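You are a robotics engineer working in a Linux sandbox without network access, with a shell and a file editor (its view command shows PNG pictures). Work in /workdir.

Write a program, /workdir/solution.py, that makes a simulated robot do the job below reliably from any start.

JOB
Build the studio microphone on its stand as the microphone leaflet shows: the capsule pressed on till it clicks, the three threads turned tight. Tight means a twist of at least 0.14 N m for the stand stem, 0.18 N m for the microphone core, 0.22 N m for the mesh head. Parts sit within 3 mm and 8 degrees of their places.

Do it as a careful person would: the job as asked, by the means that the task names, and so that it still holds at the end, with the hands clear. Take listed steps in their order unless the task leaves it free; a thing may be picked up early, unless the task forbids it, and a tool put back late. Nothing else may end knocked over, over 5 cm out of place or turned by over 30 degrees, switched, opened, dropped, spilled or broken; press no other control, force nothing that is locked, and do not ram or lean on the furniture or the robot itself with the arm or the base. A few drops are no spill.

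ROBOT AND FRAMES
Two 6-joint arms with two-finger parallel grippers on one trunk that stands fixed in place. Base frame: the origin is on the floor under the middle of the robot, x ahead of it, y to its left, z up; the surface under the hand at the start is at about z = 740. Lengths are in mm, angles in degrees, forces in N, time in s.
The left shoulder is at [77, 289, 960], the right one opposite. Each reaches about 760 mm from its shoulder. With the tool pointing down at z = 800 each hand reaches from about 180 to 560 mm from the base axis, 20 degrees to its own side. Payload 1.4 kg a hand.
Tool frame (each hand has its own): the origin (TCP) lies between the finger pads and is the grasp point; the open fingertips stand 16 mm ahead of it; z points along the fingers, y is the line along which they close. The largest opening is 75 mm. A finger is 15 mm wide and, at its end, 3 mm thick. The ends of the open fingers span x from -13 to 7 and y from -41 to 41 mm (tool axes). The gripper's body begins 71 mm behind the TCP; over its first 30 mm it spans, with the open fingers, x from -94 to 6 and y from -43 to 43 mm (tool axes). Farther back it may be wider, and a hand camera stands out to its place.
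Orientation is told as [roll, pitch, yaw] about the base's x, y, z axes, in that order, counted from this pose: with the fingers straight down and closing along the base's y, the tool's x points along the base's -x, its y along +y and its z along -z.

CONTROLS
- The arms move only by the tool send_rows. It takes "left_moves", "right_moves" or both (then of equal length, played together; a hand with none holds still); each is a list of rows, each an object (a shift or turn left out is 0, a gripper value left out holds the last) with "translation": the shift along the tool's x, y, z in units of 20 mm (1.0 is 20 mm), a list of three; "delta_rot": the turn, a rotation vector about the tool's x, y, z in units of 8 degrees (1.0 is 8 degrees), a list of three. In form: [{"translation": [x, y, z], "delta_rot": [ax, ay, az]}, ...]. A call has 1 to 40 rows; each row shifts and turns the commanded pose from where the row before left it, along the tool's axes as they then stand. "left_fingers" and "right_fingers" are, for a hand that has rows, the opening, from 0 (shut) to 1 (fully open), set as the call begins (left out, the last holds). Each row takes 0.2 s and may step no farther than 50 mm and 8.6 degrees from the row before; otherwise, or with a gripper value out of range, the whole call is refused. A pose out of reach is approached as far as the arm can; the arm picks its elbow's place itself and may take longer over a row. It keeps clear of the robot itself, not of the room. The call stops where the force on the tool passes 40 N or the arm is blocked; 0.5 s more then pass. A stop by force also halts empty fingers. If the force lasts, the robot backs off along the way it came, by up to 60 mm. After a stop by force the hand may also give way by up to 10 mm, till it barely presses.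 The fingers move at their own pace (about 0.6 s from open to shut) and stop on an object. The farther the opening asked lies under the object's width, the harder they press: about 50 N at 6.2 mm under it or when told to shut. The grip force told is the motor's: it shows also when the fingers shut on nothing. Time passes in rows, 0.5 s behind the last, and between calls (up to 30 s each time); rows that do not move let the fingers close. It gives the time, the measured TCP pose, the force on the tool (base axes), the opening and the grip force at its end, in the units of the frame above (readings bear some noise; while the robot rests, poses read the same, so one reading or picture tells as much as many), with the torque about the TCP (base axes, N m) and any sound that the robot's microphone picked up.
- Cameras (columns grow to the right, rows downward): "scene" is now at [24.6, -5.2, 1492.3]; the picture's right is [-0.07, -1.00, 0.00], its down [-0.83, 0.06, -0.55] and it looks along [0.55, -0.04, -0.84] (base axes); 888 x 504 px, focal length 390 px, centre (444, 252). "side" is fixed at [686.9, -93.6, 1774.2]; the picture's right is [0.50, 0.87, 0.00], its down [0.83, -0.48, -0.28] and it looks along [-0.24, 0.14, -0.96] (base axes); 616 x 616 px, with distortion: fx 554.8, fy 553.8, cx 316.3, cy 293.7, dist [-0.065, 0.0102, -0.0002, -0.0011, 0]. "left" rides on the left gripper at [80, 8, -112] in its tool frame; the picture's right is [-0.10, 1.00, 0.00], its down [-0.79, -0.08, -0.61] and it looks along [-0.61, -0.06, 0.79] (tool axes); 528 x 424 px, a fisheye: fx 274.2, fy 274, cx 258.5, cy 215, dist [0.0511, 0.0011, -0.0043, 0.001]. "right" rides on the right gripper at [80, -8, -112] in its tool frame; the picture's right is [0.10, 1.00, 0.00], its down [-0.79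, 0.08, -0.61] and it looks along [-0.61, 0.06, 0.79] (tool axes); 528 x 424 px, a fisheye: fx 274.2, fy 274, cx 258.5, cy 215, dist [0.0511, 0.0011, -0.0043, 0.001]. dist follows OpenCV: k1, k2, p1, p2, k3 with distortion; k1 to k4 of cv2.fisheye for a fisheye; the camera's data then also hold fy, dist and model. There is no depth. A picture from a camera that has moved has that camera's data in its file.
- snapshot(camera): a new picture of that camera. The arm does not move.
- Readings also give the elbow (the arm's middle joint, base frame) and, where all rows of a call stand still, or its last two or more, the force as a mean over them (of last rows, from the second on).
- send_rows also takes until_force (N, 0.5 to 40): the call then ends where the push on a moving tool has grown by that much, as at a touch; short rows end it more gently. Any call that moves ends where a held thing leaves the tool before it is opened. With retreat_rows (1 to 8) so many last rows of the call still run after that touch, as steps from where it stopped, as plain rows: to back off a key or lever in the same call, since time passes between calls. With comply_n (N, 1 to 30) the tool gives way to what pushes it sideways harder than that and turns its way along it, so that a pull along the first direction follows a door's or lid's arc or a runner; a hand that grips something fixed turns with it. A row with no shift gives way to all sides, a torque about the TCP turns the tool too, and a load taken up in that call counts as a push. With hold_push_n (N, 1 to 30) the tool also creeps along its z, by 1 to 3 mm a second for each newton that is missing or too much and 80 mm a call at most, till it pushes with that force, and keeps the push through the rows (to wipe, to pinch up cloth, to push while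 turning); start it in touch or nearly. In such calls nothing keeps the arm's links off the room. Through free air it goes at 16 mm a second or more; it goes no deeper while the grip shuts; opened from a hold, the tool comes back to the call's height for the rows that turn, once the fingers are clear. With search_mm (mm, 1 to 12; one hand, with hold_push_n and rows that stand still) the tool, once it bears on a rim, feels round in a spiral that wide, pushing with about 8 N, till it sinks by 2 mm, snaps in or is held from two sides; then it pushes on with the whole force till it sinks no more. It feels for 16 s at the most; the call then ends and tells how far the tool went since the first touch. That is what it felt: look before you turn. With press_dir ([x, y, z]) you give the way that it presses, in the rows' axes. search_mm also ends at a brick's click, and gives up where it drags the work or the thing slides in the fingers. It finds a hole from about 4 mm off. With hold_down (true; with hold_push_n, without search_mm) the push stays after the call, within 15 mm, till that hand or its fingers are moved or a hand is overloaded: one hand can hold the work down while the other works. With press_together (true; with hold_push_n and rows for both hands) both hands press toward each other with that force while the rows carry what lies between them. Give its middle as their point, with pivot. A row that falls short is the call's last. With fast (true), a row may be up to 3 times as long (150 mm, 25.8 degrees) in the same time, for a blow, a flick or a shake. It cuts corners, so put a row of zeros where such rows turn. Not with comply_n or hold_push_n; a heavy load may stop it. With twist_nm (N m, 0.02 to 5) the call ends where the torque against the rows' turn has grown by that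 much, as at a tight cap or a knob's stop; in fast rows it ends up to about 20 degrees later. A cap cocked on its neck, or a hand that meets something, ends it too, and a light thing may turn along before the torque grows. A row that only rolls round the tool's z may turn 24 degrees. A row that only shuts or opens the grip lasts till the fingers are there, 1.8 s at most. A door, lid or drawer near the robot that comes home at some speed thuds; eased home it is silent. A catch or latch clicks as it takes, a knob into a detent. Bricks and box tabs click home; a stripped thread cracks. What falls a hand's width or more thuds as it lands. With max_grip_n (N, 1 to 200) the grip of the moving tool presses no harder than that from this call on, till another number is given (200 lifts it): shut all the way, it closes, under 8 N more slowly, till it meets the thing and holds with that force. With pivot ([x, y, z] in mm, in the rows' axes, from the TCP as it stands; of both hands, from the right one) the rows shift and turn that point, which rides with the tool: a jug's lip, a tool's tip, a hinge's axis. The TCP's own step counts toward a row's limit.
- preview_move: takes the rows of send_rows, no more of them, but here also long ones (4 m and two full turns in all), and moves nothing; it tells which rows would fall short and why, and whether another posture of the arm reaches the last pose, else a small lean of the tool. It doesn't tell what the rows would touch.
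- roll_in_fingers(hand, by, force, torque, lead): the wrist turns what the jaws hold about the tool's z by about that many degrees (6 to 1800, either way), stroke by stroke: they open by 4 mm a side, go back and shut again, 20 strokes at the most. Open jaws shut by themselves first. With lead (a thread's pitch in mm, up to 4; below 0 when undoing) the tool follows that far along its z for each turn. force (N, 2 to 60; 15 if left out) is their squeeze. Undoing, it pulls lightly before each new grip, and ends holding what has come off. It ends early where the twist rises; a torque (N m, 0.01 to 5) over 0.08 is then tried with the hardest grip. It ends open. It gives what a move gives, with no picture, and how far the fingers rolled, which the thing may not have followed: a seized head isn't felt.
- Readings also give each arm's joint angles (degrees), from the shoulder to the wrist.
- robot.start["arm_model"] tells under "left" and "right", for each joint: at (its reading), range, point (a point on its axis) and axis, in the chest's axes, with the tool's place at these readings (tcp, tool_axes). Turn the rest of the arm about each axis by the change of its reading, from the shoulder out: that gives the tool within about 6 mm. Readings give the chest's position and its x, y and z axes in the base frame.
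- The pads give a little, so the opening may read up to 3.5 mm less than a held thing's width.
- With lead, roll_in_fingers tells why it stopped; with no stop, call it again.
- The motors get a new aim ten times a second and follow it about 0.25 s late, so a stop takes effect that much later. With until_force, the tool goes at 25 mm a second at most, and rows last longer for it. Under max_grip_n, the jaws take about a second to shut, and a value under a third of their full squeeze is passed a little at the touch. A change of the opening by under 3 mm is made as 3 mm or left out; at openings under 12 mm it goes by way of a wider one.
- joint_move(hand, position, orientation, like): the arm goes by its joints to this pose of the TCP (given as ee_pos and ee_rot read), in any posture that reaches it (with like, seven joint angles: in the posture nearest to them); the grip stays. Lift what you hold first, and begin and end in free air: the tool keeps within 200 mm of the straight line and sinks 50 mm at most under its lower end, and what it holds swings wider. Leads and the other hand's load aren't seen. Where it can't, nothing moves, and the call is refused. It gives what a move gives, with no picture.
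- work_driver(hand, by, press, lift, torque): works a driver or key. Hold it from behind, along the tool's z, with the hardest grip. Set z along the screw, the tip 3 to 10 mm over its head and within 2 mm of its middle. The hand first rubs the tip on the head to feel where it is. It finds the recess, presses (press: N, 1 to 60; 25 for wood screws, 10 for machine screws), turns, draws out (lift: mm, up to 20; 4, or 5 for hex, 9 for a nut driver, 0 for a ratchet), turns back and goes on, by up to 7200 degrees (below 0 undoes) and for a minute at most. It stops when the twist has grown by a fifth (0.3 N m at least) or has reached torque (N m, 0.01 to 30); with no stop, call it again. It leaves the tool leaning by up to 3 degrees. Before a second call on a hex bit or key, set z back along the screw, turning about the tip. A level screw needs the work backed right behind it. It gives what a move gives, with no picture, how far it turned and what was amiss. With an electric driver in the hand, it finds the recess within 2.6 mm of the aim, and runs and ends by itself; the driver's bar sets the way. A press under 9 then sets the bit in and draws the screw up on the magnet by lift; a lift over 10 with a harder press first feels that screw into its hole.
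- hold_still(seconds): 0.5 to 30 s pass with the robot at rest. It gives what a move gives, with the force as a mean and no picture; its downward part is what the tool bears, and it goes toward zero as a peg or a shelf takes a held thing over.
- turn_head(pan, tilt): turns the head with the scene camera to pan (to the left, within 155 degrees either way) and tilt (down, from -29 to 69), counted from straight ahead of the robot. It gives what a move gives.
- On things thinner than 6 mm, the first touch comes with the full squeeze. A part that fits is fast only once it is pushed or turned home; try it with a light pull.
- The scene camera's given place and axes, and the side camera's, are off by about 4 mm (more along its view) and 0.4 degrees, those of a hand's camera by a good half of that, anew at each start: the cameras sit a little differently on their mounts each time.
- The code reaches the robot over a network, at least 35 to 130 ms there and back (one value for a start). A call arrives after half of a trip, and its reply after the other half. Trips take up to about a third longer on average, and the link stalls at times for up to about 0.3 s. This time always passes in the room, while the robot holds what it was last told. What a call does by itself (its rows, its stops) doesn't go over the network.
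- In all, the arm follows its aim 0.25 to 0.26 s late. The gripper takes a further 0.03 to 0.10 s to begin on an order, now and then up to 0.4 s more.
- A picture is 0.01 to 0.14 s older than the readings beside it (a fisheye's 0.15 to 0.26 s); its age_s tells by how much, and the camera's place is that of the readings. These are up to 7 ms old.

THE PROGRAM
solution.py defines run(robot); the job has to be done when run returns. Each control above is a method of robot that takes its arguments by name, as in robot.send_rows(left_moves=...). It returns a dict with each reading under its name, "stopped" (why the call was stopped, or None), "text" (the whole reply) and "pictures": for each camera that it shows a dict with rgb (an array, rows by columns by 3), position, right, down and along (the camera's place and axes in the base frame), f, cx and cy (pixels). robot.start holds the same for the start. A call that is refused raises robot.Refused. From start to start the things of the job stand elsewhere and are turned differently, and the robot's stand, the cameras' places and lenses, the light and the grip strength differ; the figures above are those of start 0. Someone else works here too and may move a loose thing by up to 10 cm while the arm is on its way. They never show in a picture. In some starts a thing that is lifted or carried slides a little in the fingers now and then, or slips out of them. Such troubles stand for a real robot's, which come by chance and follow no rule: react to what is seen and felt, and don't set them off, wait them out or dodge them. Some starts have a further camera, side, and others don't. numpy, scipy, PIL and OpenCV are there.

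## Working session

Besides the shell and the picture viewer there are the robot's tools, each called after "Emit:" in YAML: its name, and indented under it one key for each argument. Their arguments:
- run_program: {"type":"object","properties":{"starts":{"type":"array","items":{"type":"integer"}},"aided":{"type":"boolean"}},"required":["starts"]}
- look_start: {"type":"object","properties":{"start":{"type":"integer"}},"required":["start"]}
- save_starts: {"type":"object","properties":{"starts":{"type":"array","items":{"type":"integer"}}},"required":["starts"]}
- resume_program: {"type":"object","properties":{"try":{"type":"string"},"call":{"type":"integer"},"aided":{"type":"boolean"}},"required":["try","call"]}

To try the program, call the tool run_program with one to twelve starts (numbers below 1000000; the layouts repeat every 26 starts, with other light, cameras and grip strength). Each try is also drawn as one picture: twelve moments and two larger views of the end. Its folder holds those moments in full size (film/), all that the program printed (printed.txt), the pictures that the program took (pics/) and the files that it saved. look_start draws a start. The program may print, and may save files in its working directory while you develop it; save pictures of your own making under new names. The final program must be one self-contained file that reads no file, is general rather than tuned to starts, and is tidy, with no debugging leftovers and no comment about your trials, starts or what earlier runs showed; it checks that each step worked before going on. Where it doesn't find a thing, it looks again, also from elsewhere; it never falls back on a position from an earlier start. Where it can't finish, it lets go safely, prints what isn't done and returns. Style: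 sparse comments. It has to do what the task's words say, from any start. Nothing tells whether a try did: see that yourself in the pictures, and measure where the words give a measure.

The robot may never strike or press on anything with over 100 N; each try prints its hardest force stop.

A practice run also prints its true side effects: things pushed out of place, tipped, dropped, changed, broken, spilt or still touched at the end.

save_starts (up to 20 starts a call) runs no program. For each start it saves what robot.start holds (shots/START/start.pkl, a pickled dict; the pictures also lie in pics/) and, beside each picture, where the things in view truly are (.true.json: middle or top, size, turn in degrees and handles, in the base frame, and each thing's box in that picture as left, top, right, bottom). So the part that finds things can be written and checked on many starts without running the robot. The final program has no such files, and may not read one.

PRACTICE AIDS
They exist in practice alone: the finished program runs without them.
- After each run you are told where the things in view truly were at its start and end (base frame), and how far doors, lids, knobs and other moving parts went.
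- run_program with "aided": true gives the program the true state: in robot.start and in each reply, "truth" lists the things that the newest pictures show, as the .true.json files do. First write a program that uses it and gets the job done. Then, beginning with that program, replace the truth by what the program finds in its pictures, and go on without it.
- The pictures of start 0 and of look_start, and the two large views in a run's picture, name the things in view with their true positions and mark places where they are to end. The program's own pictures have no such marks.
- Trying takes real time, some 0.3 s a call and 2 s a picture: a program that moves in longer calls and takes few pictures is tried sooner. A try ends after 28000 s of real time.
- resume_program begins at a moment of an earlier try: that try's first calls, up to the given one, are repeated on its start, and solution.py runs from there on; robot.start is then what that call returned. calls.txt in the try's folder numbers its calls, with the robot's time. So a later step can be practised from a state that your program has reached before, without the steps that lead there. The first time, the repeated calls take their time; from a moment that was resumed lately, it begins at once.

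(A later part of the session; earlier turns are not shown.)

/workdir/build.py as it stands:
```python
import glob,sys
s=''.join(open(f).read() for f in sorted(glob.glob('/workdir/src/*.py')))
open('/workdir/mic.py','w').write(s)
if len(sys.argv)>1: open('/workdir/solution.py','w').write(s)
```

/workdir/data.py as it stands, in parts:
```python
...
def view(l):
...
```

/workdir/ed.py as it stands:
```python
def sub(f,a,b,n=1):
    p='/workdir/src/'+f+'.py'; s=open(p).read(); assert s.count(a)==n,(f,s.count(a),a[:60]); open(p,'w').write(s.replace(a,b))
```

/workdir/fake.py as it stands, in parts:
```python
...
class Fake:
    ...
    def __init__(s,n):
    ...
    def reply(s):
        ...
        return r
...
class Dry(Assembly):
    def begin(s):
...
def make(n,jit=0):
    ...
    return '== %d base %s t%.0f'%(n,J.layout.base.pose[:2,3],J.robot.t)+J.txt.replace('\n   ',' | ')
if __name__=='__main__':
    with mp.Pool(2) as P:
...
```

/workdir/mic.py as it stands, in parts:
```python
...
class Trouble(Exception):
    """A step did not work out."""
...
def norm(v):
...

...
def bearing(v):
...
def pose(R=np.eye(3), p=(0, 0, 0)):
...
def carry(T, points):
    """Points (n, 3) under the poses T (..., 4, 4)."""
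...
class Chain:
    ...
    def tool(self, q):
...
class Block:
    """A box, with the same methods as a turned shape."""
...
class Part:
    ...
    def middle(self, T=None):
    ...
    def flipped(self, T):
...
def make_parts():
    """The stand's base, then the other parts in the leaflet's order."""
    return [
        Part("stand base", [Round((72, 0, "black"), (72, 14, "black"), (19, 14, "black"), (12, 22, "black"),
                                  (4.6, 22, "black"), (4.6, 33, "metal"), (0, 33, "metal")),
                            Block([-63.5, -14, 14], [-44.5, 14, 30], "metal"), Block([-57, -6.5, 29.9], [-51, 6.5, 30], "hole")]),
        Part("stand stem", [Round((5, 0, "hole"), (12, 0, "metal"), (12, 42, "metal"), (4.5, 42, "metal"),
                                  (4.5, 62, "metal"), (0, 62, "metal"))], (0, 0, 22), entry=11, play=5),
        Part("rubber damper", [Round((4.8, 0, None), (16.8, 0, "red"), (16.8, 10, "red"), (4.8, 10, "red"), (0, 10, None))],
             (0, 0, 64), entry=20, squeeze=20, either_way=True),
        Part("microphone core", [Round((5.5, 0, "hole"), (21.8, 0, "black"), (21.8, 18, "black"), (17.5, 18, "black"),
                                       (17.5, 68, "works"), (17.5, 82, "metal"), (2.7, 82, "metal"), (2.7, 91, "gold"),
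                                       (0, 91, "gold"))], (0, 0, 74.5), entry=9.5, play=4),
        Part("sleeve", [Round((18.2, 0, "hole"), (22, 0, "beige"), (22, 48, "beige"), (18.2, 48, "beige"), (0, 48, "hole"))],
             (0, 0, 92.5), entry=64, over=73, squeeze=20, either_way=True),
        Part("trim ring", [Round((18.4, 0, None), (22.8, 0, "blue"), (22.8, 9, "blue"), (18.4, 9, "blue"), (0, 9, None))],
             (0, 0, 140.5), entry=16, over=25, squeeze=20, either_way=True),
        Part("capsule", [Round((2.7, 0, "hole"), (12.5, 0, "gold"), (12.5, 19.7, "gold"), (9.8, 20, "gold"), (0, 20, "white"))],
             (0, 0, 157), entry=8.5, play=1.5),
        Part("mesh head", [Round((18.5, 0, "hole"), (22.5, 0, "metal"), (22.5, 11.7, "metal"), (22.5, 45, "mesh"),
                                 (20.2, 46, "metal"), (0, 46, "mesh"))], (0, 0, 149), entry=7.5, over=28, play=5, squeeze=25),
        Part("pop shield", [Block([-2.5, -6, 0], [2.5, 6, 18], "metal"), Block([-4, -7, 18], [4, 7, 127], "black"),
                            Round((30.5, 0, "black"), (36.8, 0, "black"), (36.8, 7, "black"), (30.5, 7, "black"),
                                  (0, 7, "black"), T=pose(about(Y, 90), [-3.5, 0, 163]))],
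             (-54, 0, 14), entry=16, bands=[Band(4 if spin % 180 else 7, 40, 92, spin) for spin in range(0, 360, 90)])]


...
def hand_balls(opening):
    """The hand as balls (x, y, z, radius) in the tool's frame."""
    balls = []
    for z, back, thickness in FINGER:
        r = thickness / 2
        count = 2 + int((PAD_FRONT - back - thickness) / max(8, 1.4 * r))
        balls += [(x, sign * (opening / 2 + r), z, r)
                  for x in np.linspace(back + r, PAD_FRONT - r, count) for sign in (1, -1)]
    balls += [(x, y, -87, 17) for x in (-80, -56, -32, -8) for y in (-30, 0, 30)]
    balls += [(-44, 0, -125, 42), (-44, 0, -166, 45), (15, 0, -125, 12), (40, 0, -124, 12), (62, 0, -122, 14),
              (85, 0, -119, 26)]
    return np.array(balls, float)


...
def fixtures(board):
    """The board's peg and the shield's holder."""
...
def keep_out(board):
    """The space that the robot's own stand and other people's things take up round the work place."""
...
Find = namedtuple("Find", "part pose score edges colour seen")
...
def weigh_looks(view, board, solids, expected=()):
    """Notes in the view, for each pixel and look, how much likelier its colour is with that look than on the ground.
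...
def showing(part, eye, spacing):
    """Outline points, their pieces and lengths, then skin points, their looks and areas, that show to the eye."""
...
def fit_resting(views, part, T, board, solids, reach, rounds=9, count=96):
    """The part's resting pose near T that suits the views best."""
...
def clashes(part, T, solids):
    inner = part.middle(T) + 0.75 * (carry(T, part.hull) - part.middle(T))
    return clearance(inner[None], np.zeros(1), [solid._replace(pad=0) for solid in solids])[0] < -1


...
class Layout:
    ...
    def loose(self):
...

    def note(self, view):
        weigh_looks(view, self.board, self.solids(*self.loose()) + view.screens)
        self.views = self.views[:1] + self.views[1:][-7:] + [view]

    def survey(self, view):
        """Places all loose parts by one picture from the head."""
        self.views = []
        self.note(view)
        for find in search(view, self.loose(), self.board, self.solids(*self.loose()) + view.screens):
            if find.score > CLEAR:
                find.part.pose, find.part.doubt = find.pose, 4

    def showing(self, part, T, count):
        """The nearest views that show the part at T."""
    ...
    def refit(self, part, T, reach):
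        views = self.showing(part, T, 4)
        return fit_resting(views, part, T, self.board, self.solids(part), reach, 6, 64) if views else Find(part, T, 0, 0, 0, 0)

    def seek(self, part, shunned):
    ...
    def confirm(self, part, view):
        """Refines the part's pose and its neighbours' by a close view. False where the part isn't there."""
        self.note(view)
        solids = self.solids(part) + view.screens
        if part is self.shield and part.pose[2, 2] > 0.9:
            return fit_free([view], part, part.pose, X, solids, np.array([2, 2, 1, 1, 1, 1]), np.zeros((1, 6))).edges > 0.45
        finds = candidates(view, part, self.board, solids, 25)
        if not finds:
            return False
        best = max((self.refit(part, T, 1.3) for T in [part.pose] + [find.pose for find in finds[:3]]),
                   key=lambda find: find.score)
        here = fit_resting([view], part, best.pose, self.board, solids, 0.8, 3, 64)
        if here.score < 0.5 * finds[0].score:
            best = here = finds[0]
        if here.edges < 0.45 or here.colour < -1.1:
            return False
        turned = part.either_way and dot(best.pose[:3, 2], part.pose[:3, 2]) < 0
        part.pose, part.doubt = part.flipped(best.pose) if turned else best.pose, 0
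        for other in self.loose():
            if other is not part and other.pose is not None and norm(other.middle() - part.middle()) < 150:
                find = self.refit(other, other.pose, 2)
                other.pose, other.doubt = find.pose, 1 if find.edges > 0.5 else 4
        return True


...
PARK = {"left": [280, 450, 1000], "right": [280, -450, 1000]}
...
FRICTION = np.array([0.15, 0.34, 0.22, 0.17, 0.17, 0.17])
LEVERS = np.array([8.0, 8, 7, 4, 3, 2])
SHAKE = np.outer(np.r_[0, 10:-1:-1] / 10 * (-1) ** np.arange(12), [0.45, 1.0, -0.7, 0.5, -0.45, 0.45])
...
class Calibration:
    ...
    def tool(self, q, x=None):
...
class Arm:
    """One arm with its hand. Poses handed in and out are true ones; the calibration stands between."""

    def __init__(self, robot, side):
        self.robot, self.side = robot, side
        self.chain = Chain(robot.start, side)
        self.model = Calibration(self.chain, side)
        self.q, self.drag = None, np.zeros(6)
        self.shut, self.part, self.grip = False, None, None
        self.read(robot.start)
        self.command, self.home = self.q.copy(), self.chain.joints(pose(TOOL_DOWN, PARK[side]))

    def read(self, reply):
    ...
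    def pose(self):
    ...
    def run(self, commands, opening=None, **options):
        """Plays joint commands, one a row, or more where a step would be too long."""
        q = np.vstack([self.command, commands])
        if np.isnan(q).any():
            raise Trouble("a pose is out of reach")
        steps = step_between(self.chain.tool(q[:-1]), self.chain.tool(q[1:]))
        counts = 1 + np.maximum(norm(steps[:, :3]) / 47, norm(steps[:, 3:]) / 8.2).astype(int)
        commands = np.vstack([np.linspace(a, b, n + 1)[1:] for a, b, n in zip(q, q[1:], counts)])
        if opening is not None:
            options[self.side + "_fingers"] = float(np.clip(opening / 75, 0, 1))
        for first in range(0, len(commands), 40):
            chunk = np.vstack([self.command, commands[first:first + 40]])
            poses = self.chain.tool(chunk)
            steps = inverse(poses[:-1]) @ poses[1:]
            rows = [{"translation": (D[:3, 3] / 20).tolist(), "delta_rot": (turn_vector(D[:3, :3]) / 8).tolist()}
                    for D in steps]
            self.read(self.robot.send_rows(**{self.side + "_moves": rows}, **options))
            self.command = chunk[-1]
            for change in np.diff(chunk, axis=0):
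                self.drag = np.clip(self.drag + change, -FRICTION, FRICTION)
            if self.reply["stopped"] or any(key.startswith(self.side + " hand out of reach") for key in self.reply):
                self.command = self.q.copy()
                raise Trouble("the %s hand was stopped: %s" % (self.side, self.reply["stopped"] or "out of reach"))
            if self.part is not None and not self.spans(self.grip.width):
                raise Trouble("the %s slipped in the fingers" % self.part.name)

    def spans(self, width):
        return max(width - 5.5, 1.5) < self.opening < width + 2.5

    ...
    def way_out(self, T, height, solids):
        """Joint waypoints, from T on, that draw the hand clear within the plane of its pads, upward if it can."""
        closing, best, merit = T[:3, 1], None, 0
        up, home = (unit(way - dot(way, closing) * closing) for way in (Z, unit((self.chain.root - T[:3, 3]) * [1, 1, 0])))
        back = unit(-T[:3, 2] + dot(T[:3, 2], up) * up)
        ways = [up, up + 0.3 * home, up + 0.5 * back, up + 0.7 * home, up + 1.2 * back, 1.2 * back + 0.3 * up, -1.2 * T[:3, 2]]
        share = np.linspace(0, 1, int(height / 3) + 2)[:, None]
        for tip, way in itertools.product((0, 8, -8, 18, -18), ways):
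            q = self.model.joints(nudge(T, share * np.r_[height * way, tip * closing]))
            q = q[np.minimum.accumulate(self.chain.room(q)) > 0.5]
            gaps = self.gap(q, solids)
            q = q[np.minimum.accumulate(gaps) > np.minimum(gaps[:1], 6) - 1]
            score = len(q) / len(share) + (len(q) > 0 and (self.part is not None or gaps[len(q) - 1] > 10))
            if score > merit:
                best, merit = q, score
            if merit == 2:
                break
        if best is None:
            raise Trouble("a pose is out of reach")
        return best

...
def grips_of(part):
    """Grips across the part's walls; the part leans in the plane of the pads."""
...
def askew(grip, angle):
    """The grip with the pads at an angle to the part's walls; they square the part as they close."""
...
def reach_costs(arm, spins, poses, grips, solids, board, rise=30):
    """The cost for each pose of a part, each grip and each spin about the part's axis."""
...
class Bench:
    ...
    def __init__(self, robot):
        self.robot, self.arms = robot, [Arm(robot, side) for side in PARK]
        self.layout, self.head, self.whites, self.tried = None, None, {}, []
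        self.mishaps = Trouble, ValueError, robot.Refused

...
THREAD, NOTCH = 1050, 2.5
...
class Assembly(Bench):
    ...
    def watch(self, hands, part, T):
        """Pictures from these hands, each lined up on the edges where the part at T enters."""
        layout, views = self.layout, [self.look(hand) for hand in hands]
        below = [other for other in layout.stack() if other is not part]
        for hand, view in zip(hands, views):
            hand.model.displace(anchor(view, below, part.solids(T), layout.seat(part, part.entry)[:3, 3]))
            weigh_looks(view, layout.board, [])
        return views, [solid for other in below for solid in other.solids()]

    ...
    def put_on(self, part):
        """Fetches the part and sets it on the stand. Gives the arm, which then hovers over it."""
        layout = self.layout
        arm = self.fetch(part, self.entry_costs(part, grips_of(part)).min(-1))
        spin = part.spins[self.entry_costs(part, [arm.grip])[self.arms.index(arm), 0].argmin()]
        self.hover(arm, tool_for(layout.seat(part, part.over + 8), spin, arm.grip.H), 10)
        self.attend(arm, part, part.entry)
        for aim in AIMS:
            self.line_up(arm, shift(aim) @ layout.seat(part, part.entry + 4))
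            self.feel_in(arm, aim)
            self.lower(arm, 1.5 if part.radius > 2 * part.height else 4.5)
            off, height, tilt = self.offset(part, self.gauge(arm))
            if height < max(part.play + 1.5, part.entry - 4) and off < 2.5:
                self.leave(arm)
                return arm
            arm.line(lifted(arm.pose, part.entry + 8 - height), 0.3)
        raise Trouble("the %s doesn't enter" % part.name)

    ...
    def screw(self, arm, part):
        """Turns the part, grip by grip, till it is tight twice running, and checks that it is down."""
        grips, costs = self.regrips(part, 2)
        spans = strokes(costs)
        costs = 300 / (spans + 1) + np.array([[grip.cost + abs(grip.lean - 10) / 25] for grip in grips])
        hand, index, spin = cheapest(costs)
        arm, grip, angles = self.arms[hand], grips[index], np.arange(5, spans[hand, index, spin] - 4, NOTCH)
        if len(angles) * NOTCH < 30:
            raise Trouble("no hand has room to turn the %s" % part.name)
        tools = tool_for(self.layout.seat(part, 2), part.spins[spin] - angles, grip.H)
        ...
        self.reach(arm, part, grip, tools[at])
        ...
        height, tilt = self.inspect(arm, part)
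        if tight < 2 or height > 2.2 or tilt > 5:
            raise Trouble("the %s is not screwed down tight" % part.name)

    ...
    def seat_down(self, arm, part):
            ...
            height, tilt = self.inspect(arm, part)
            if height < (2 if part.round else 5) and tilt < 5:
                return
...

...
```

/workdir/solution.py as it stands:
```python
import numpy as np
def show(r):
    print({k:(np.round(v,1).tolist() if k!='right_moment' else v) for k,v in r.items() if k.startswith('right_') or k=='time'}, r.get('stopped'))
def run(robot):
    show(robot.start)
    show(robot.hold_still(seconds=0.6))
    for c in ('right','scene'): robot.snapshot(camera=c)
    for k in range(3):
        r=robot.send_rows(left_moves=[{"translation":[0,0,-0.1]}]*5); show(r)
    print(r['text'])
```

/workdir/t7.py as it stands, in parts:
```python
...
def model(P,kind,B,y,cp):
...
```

View /workdir/pics/a.png

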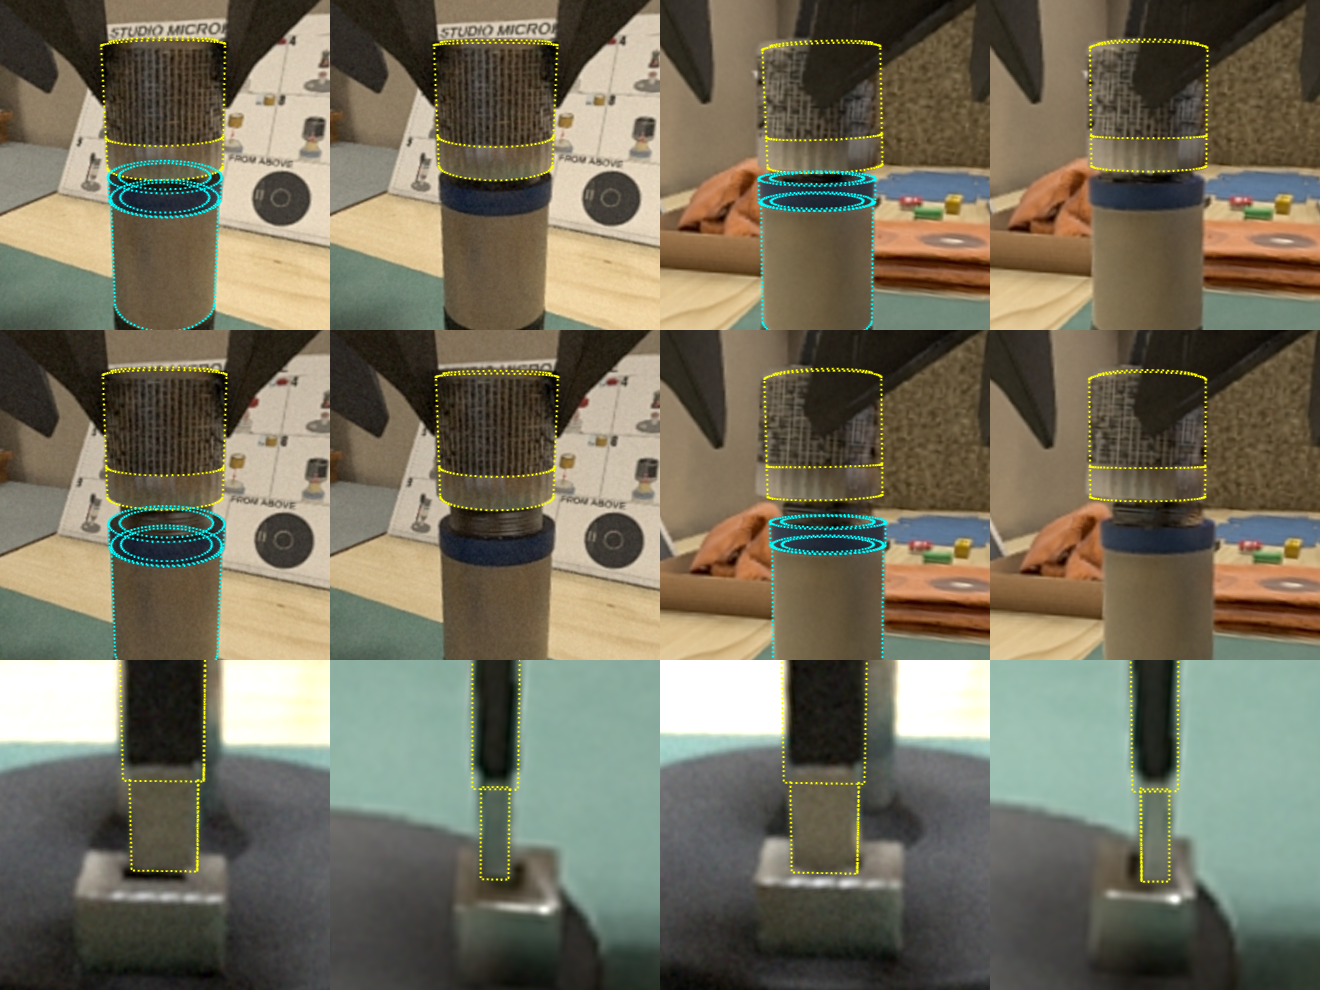

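```bash
cd /workdir; python3 - <<'E'
from ed import sub
sub('30_parts','''Block([-2.5, -6, 0], [2.5, 6, 18], "metal"), Block([-4, -7, 18], [4, 7, 127], "black"),''','''Block([-2.5, -6, 0], [2.5, 6, 21], "metal"), Block([-3.5, -7, 21], [3.5, 7, 127], "black"),''')
sub('37_sight','''    inner = part.middle(T) + 0.75 * (carry(T, part.hull) - part.middle(T))
''','''    inner = part.middle(T) + np.vstack(np.multiply.outer([0.75, 0.3], carry(T, part.hull) - part.middle(T)))
''')
sub('37_sight','''    def note(self, view):
        weigh_looks(view, self.board, self.solids(*self.loose()) + view.screens)''','''    def note(self, view, expected=()):
        weigh_looks(view, self.board, self.solids(*self.loose()) + view.screens, expected)''')
sub('37_sight','''        views = self.showing(part, T, 4)
        return fit_resting(views, part, T, self.board, self.solids(part), reach, 6, 64) if views else Find(part, T, 0, 0, 0, 0)
''','''        views, solids = self.showing(part, T, 4), self.solids(part)
        find = fit_resting(views, part, T, self.board, solids, reach, 6, 64) if views else None
        return find if find and not clashes(part, find.pose, solids) else Find(part, T, 0, 0, 0, 0)
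''')
sub('37_sight','''        self.note(view)
        solids = self.solids(part) + view.screens
        if part is''','''        self.note(view, part.solids())
        solids = self.solids(part) + view.screens
        if part is''')
sub('37_sight','''        if here.score < 0.5 * finds[0].score:''','''        if not best.score or here.score < 0.5 * finds[0].score:''')
sub('70_steps','''weigh_looks(view, layout.board, [])''','''weigh_looks(view, layout.board, [], part.solids(T))''')
sub('70_steps','''and off < 2.5:''','''and off < 5:''')
sub('70_steps','''if tight < 2 or height > 2.2 or tilt > 5:''','''if tight < 2 or height > (3.2 if part.turned > THREAD - 60 else 2) or tilt > 5:''')
sub('70_steps','''if height < (2 if part.round else 5) and tilt < 5:''','''if height < (2 if part.round else 3) and tilt < 5:''')
sub('35_room','''(62, 0, -122, 14),
              (85, 0, -119, 26)]''','''(62, 0, -122, 14),
              (86, -9, -120, 21), (86, 9, -120, 21)]''')
# stops
sub('40_arm','''    def __init__(self, robot, side):
        self.robot, self.side = robot, side
''','''    def __init__(self, robot, side, pair):
        self.robot, self.side, self.pair = robot, side, pair
''')
sub('40_arm','''                self.command = self.q.copy()
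                raise Trouble("the %s hand was stopped: %s" % (self.side, self.reply["stopped"] or "out of reach"))
''','''                self.halt()
''')
sub('40_arm','''    def spans(self, width):''','''    def halt(self):
        """After a stop either hand may have backed off, and is commanded to where it has got to."""
        last = self.reply
        rest = self.robot.hold_still(seconds=1.5)
        for arm in self.pair:
            arm.read(rest)
            arm.command = arm.q.copy()
        self.reply = last
        raise Trouble("a move of the %s hand fell short (%s)" % (self.side, last["stopped"] or "out of reach"))

    def spans(self, width):''')
sub('40_arm','''            if score > merit:
                best, merit = q, score
''','''            score -= 0.1 * (len(q) > 0 and q[-1, 2] < min(q[0, 2] - 1, STRETCHED))
            if score > merit:
                best, merit = q, score
''')
sub('40_arm','''LEVERS = np''','''# Past this angle of the elbow, the joints' friction reads as a large force on the tool.
STRETCHED = -57
LEVERS = np''')
sub('60_bench','''        self.robot, self.arms = robot, [Arm(robot, side) for side in PARK]
''','''        self.robot, self.arms = robot, []
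        self.arms += [Arm(robot, side, self.arms) for side in PARK]
''')
E
python3 build.py; cat > t54.py <<'E'
from fake import *
def one(n):
    J=make(n); J.sweep=lambda *a:None; J.begin(); L=J.layout; out=[]
    for p in L.parts[:-1]:
        d=min(norm((p.middle()-a.chain.root)[:2]) for a in J.arms)
        if d<560: continue
        g=grips_of(p); res=[]
        others=[s for o in L.parts[L.parts.index(p)+1:] for s in o.solids()]+L.base.solids()+fixtures(L.board)+keep_out(L.board)
        for back in (0,10,20,30,45):
            for a in J.arms: a.model.x[:9]=0; a.model.x[6:9]=[-back,0,0]
            poses=np.array([p.pose]+[p.flipped(p.pose)]*p.either_way)
            res.append(min((reach_costs(a,p.spins,poses,[askew(x,an) for x in g],others+p.solids(pad=2)*bool(an),L.board).min((0,2))+[x.cost for x in g]).min() for a in J.arms if norm((p.middle()-a.chain.root)[:2])<720 for an in (0,-10,10)))
        out.append('%d %s d%.0f %s %s %s'%(n,p.name[-7:],d,p.middle(),'U' if abs(p.pose[2,2])>.6 else 'L%.0f'%bearing(p.pose[:3,2]),np.round(res,1)))
    return out
if __name__=='__main__':
    with mp.Pool(2) as Q:
        for r in Q.imap(one,range(26)):
            for l in r: print(l,flush=True)
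E
export OMP_NUM_THREADS=1 OPENBLAS_NUM_THREADS=1; time timeout 570 python3 t54.py
```

```text
0 ne core d585 [639. 381. 760.] L142 [0.7 0.7 0.7 0.7 0.8]
0 sleeve d605 [645. 147. 762.] L178 [0.7 0.7 0.7 0.7 0.7]
1 sh head d612 [600.  -11.  774.5] U [0.8 0.8 0.8 0.8 0.8]
3 sh head d666 [ 704.  -128.   762.5] L3 [1.5 1.6 1.9 2.7 inf]
4 ne core d561 [621.  298.  765.4] L-88 [0.9 0.9 1.2 1.3 1.4]
5 sleeve d622 [646.  93. 762.] L-176 [0.9 0.9 0.9 0.9 0.9]
6 sh head d570 [549.    7.  774.5] U [0.5 0.5 0.5 0.5 0.5]
8 capsule d592 [602.  -62.  761.8] U [0.9 0.9 0.9 0.9 0.9]
8 sh head d561 [ 599.  -144.   774.5] U [0.6 0.7 0.7 0.7 0.8]
9 sh head d601 [651.  192.  774.5] U [0.7 0.7 0.7 0.7 0.7]
10 nd stem d605 [616.  61. 764.] L-167 [1.6 2.  2.  2.1 2.5]
10 sh head d577 [ 637.  -296.   774.5] U [1.1 1.2 1.3 1.4 1.5]
12 sh head d605 [ 635.  -112.   762.5] U [0.8 0.8 0.8 0.8 0.8]
13  damper d578 [561.   11.  754.1] U [1.6 1.6 1.6 1.6 1.7]
14  damper d623 [633.  55. 757.] U [2.6 2.6 2.6 2.6 2.6]
14 sh head d631 [ 691.  -313.   762.5] U [1.  1.1 1.1 1.1 1.3]
15 sleeve d587 [644. 248. 762.] L6 [0.6 0.6 0.6 0.6 0.6]
15 capsule d579 [589.  -65.  761.8] U [0.8 0.9 0.9 0.9 0.9]
17 capsule d610 [594.   -5.  761.8] U [1. 1. 1. 1. 1.]
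17 sh head d579 [596.   80.  774.5] U [0.6 0.6 0.6 0.6 0.6]
18 sh head d677 [679.  -26.  762.5] U [1.5 1.6 2.  3.2 4.9]
19 sleeve d632 [677. 163. 776.] U [1. 1. 1. 1. 1.]
19 sh head d678 [693.  -56.  774.5] U [1.5 1.9 2.4 3.1 4.6]
20 sh head d617 [ 675.  -244.   768.8] U [0.9 0.9 0.9 0.9 0.9]
21 capsule d620 [ 679.  -259.   752.5] L-177 [inf inf inf inf inf]
22 sh head d615 [641.  -99.  762.5] U [0.9 0.9 0.9 0.9 0.9]
23 sh head d572 [ 596.  -101.   774.5] U [0.5 0.5 0.5 0.5 0.5]
24 capsule d580 [596.  -79.  761.8] U [0.8 0.8 0.8 0.8 0.8]
25 capsule d591 [575.  -10.  749.8] U [0.9 0.9 0.9 0.9 0.9]
real	0m56.547s
user	1m45.747s
sys	0m4.192s
```

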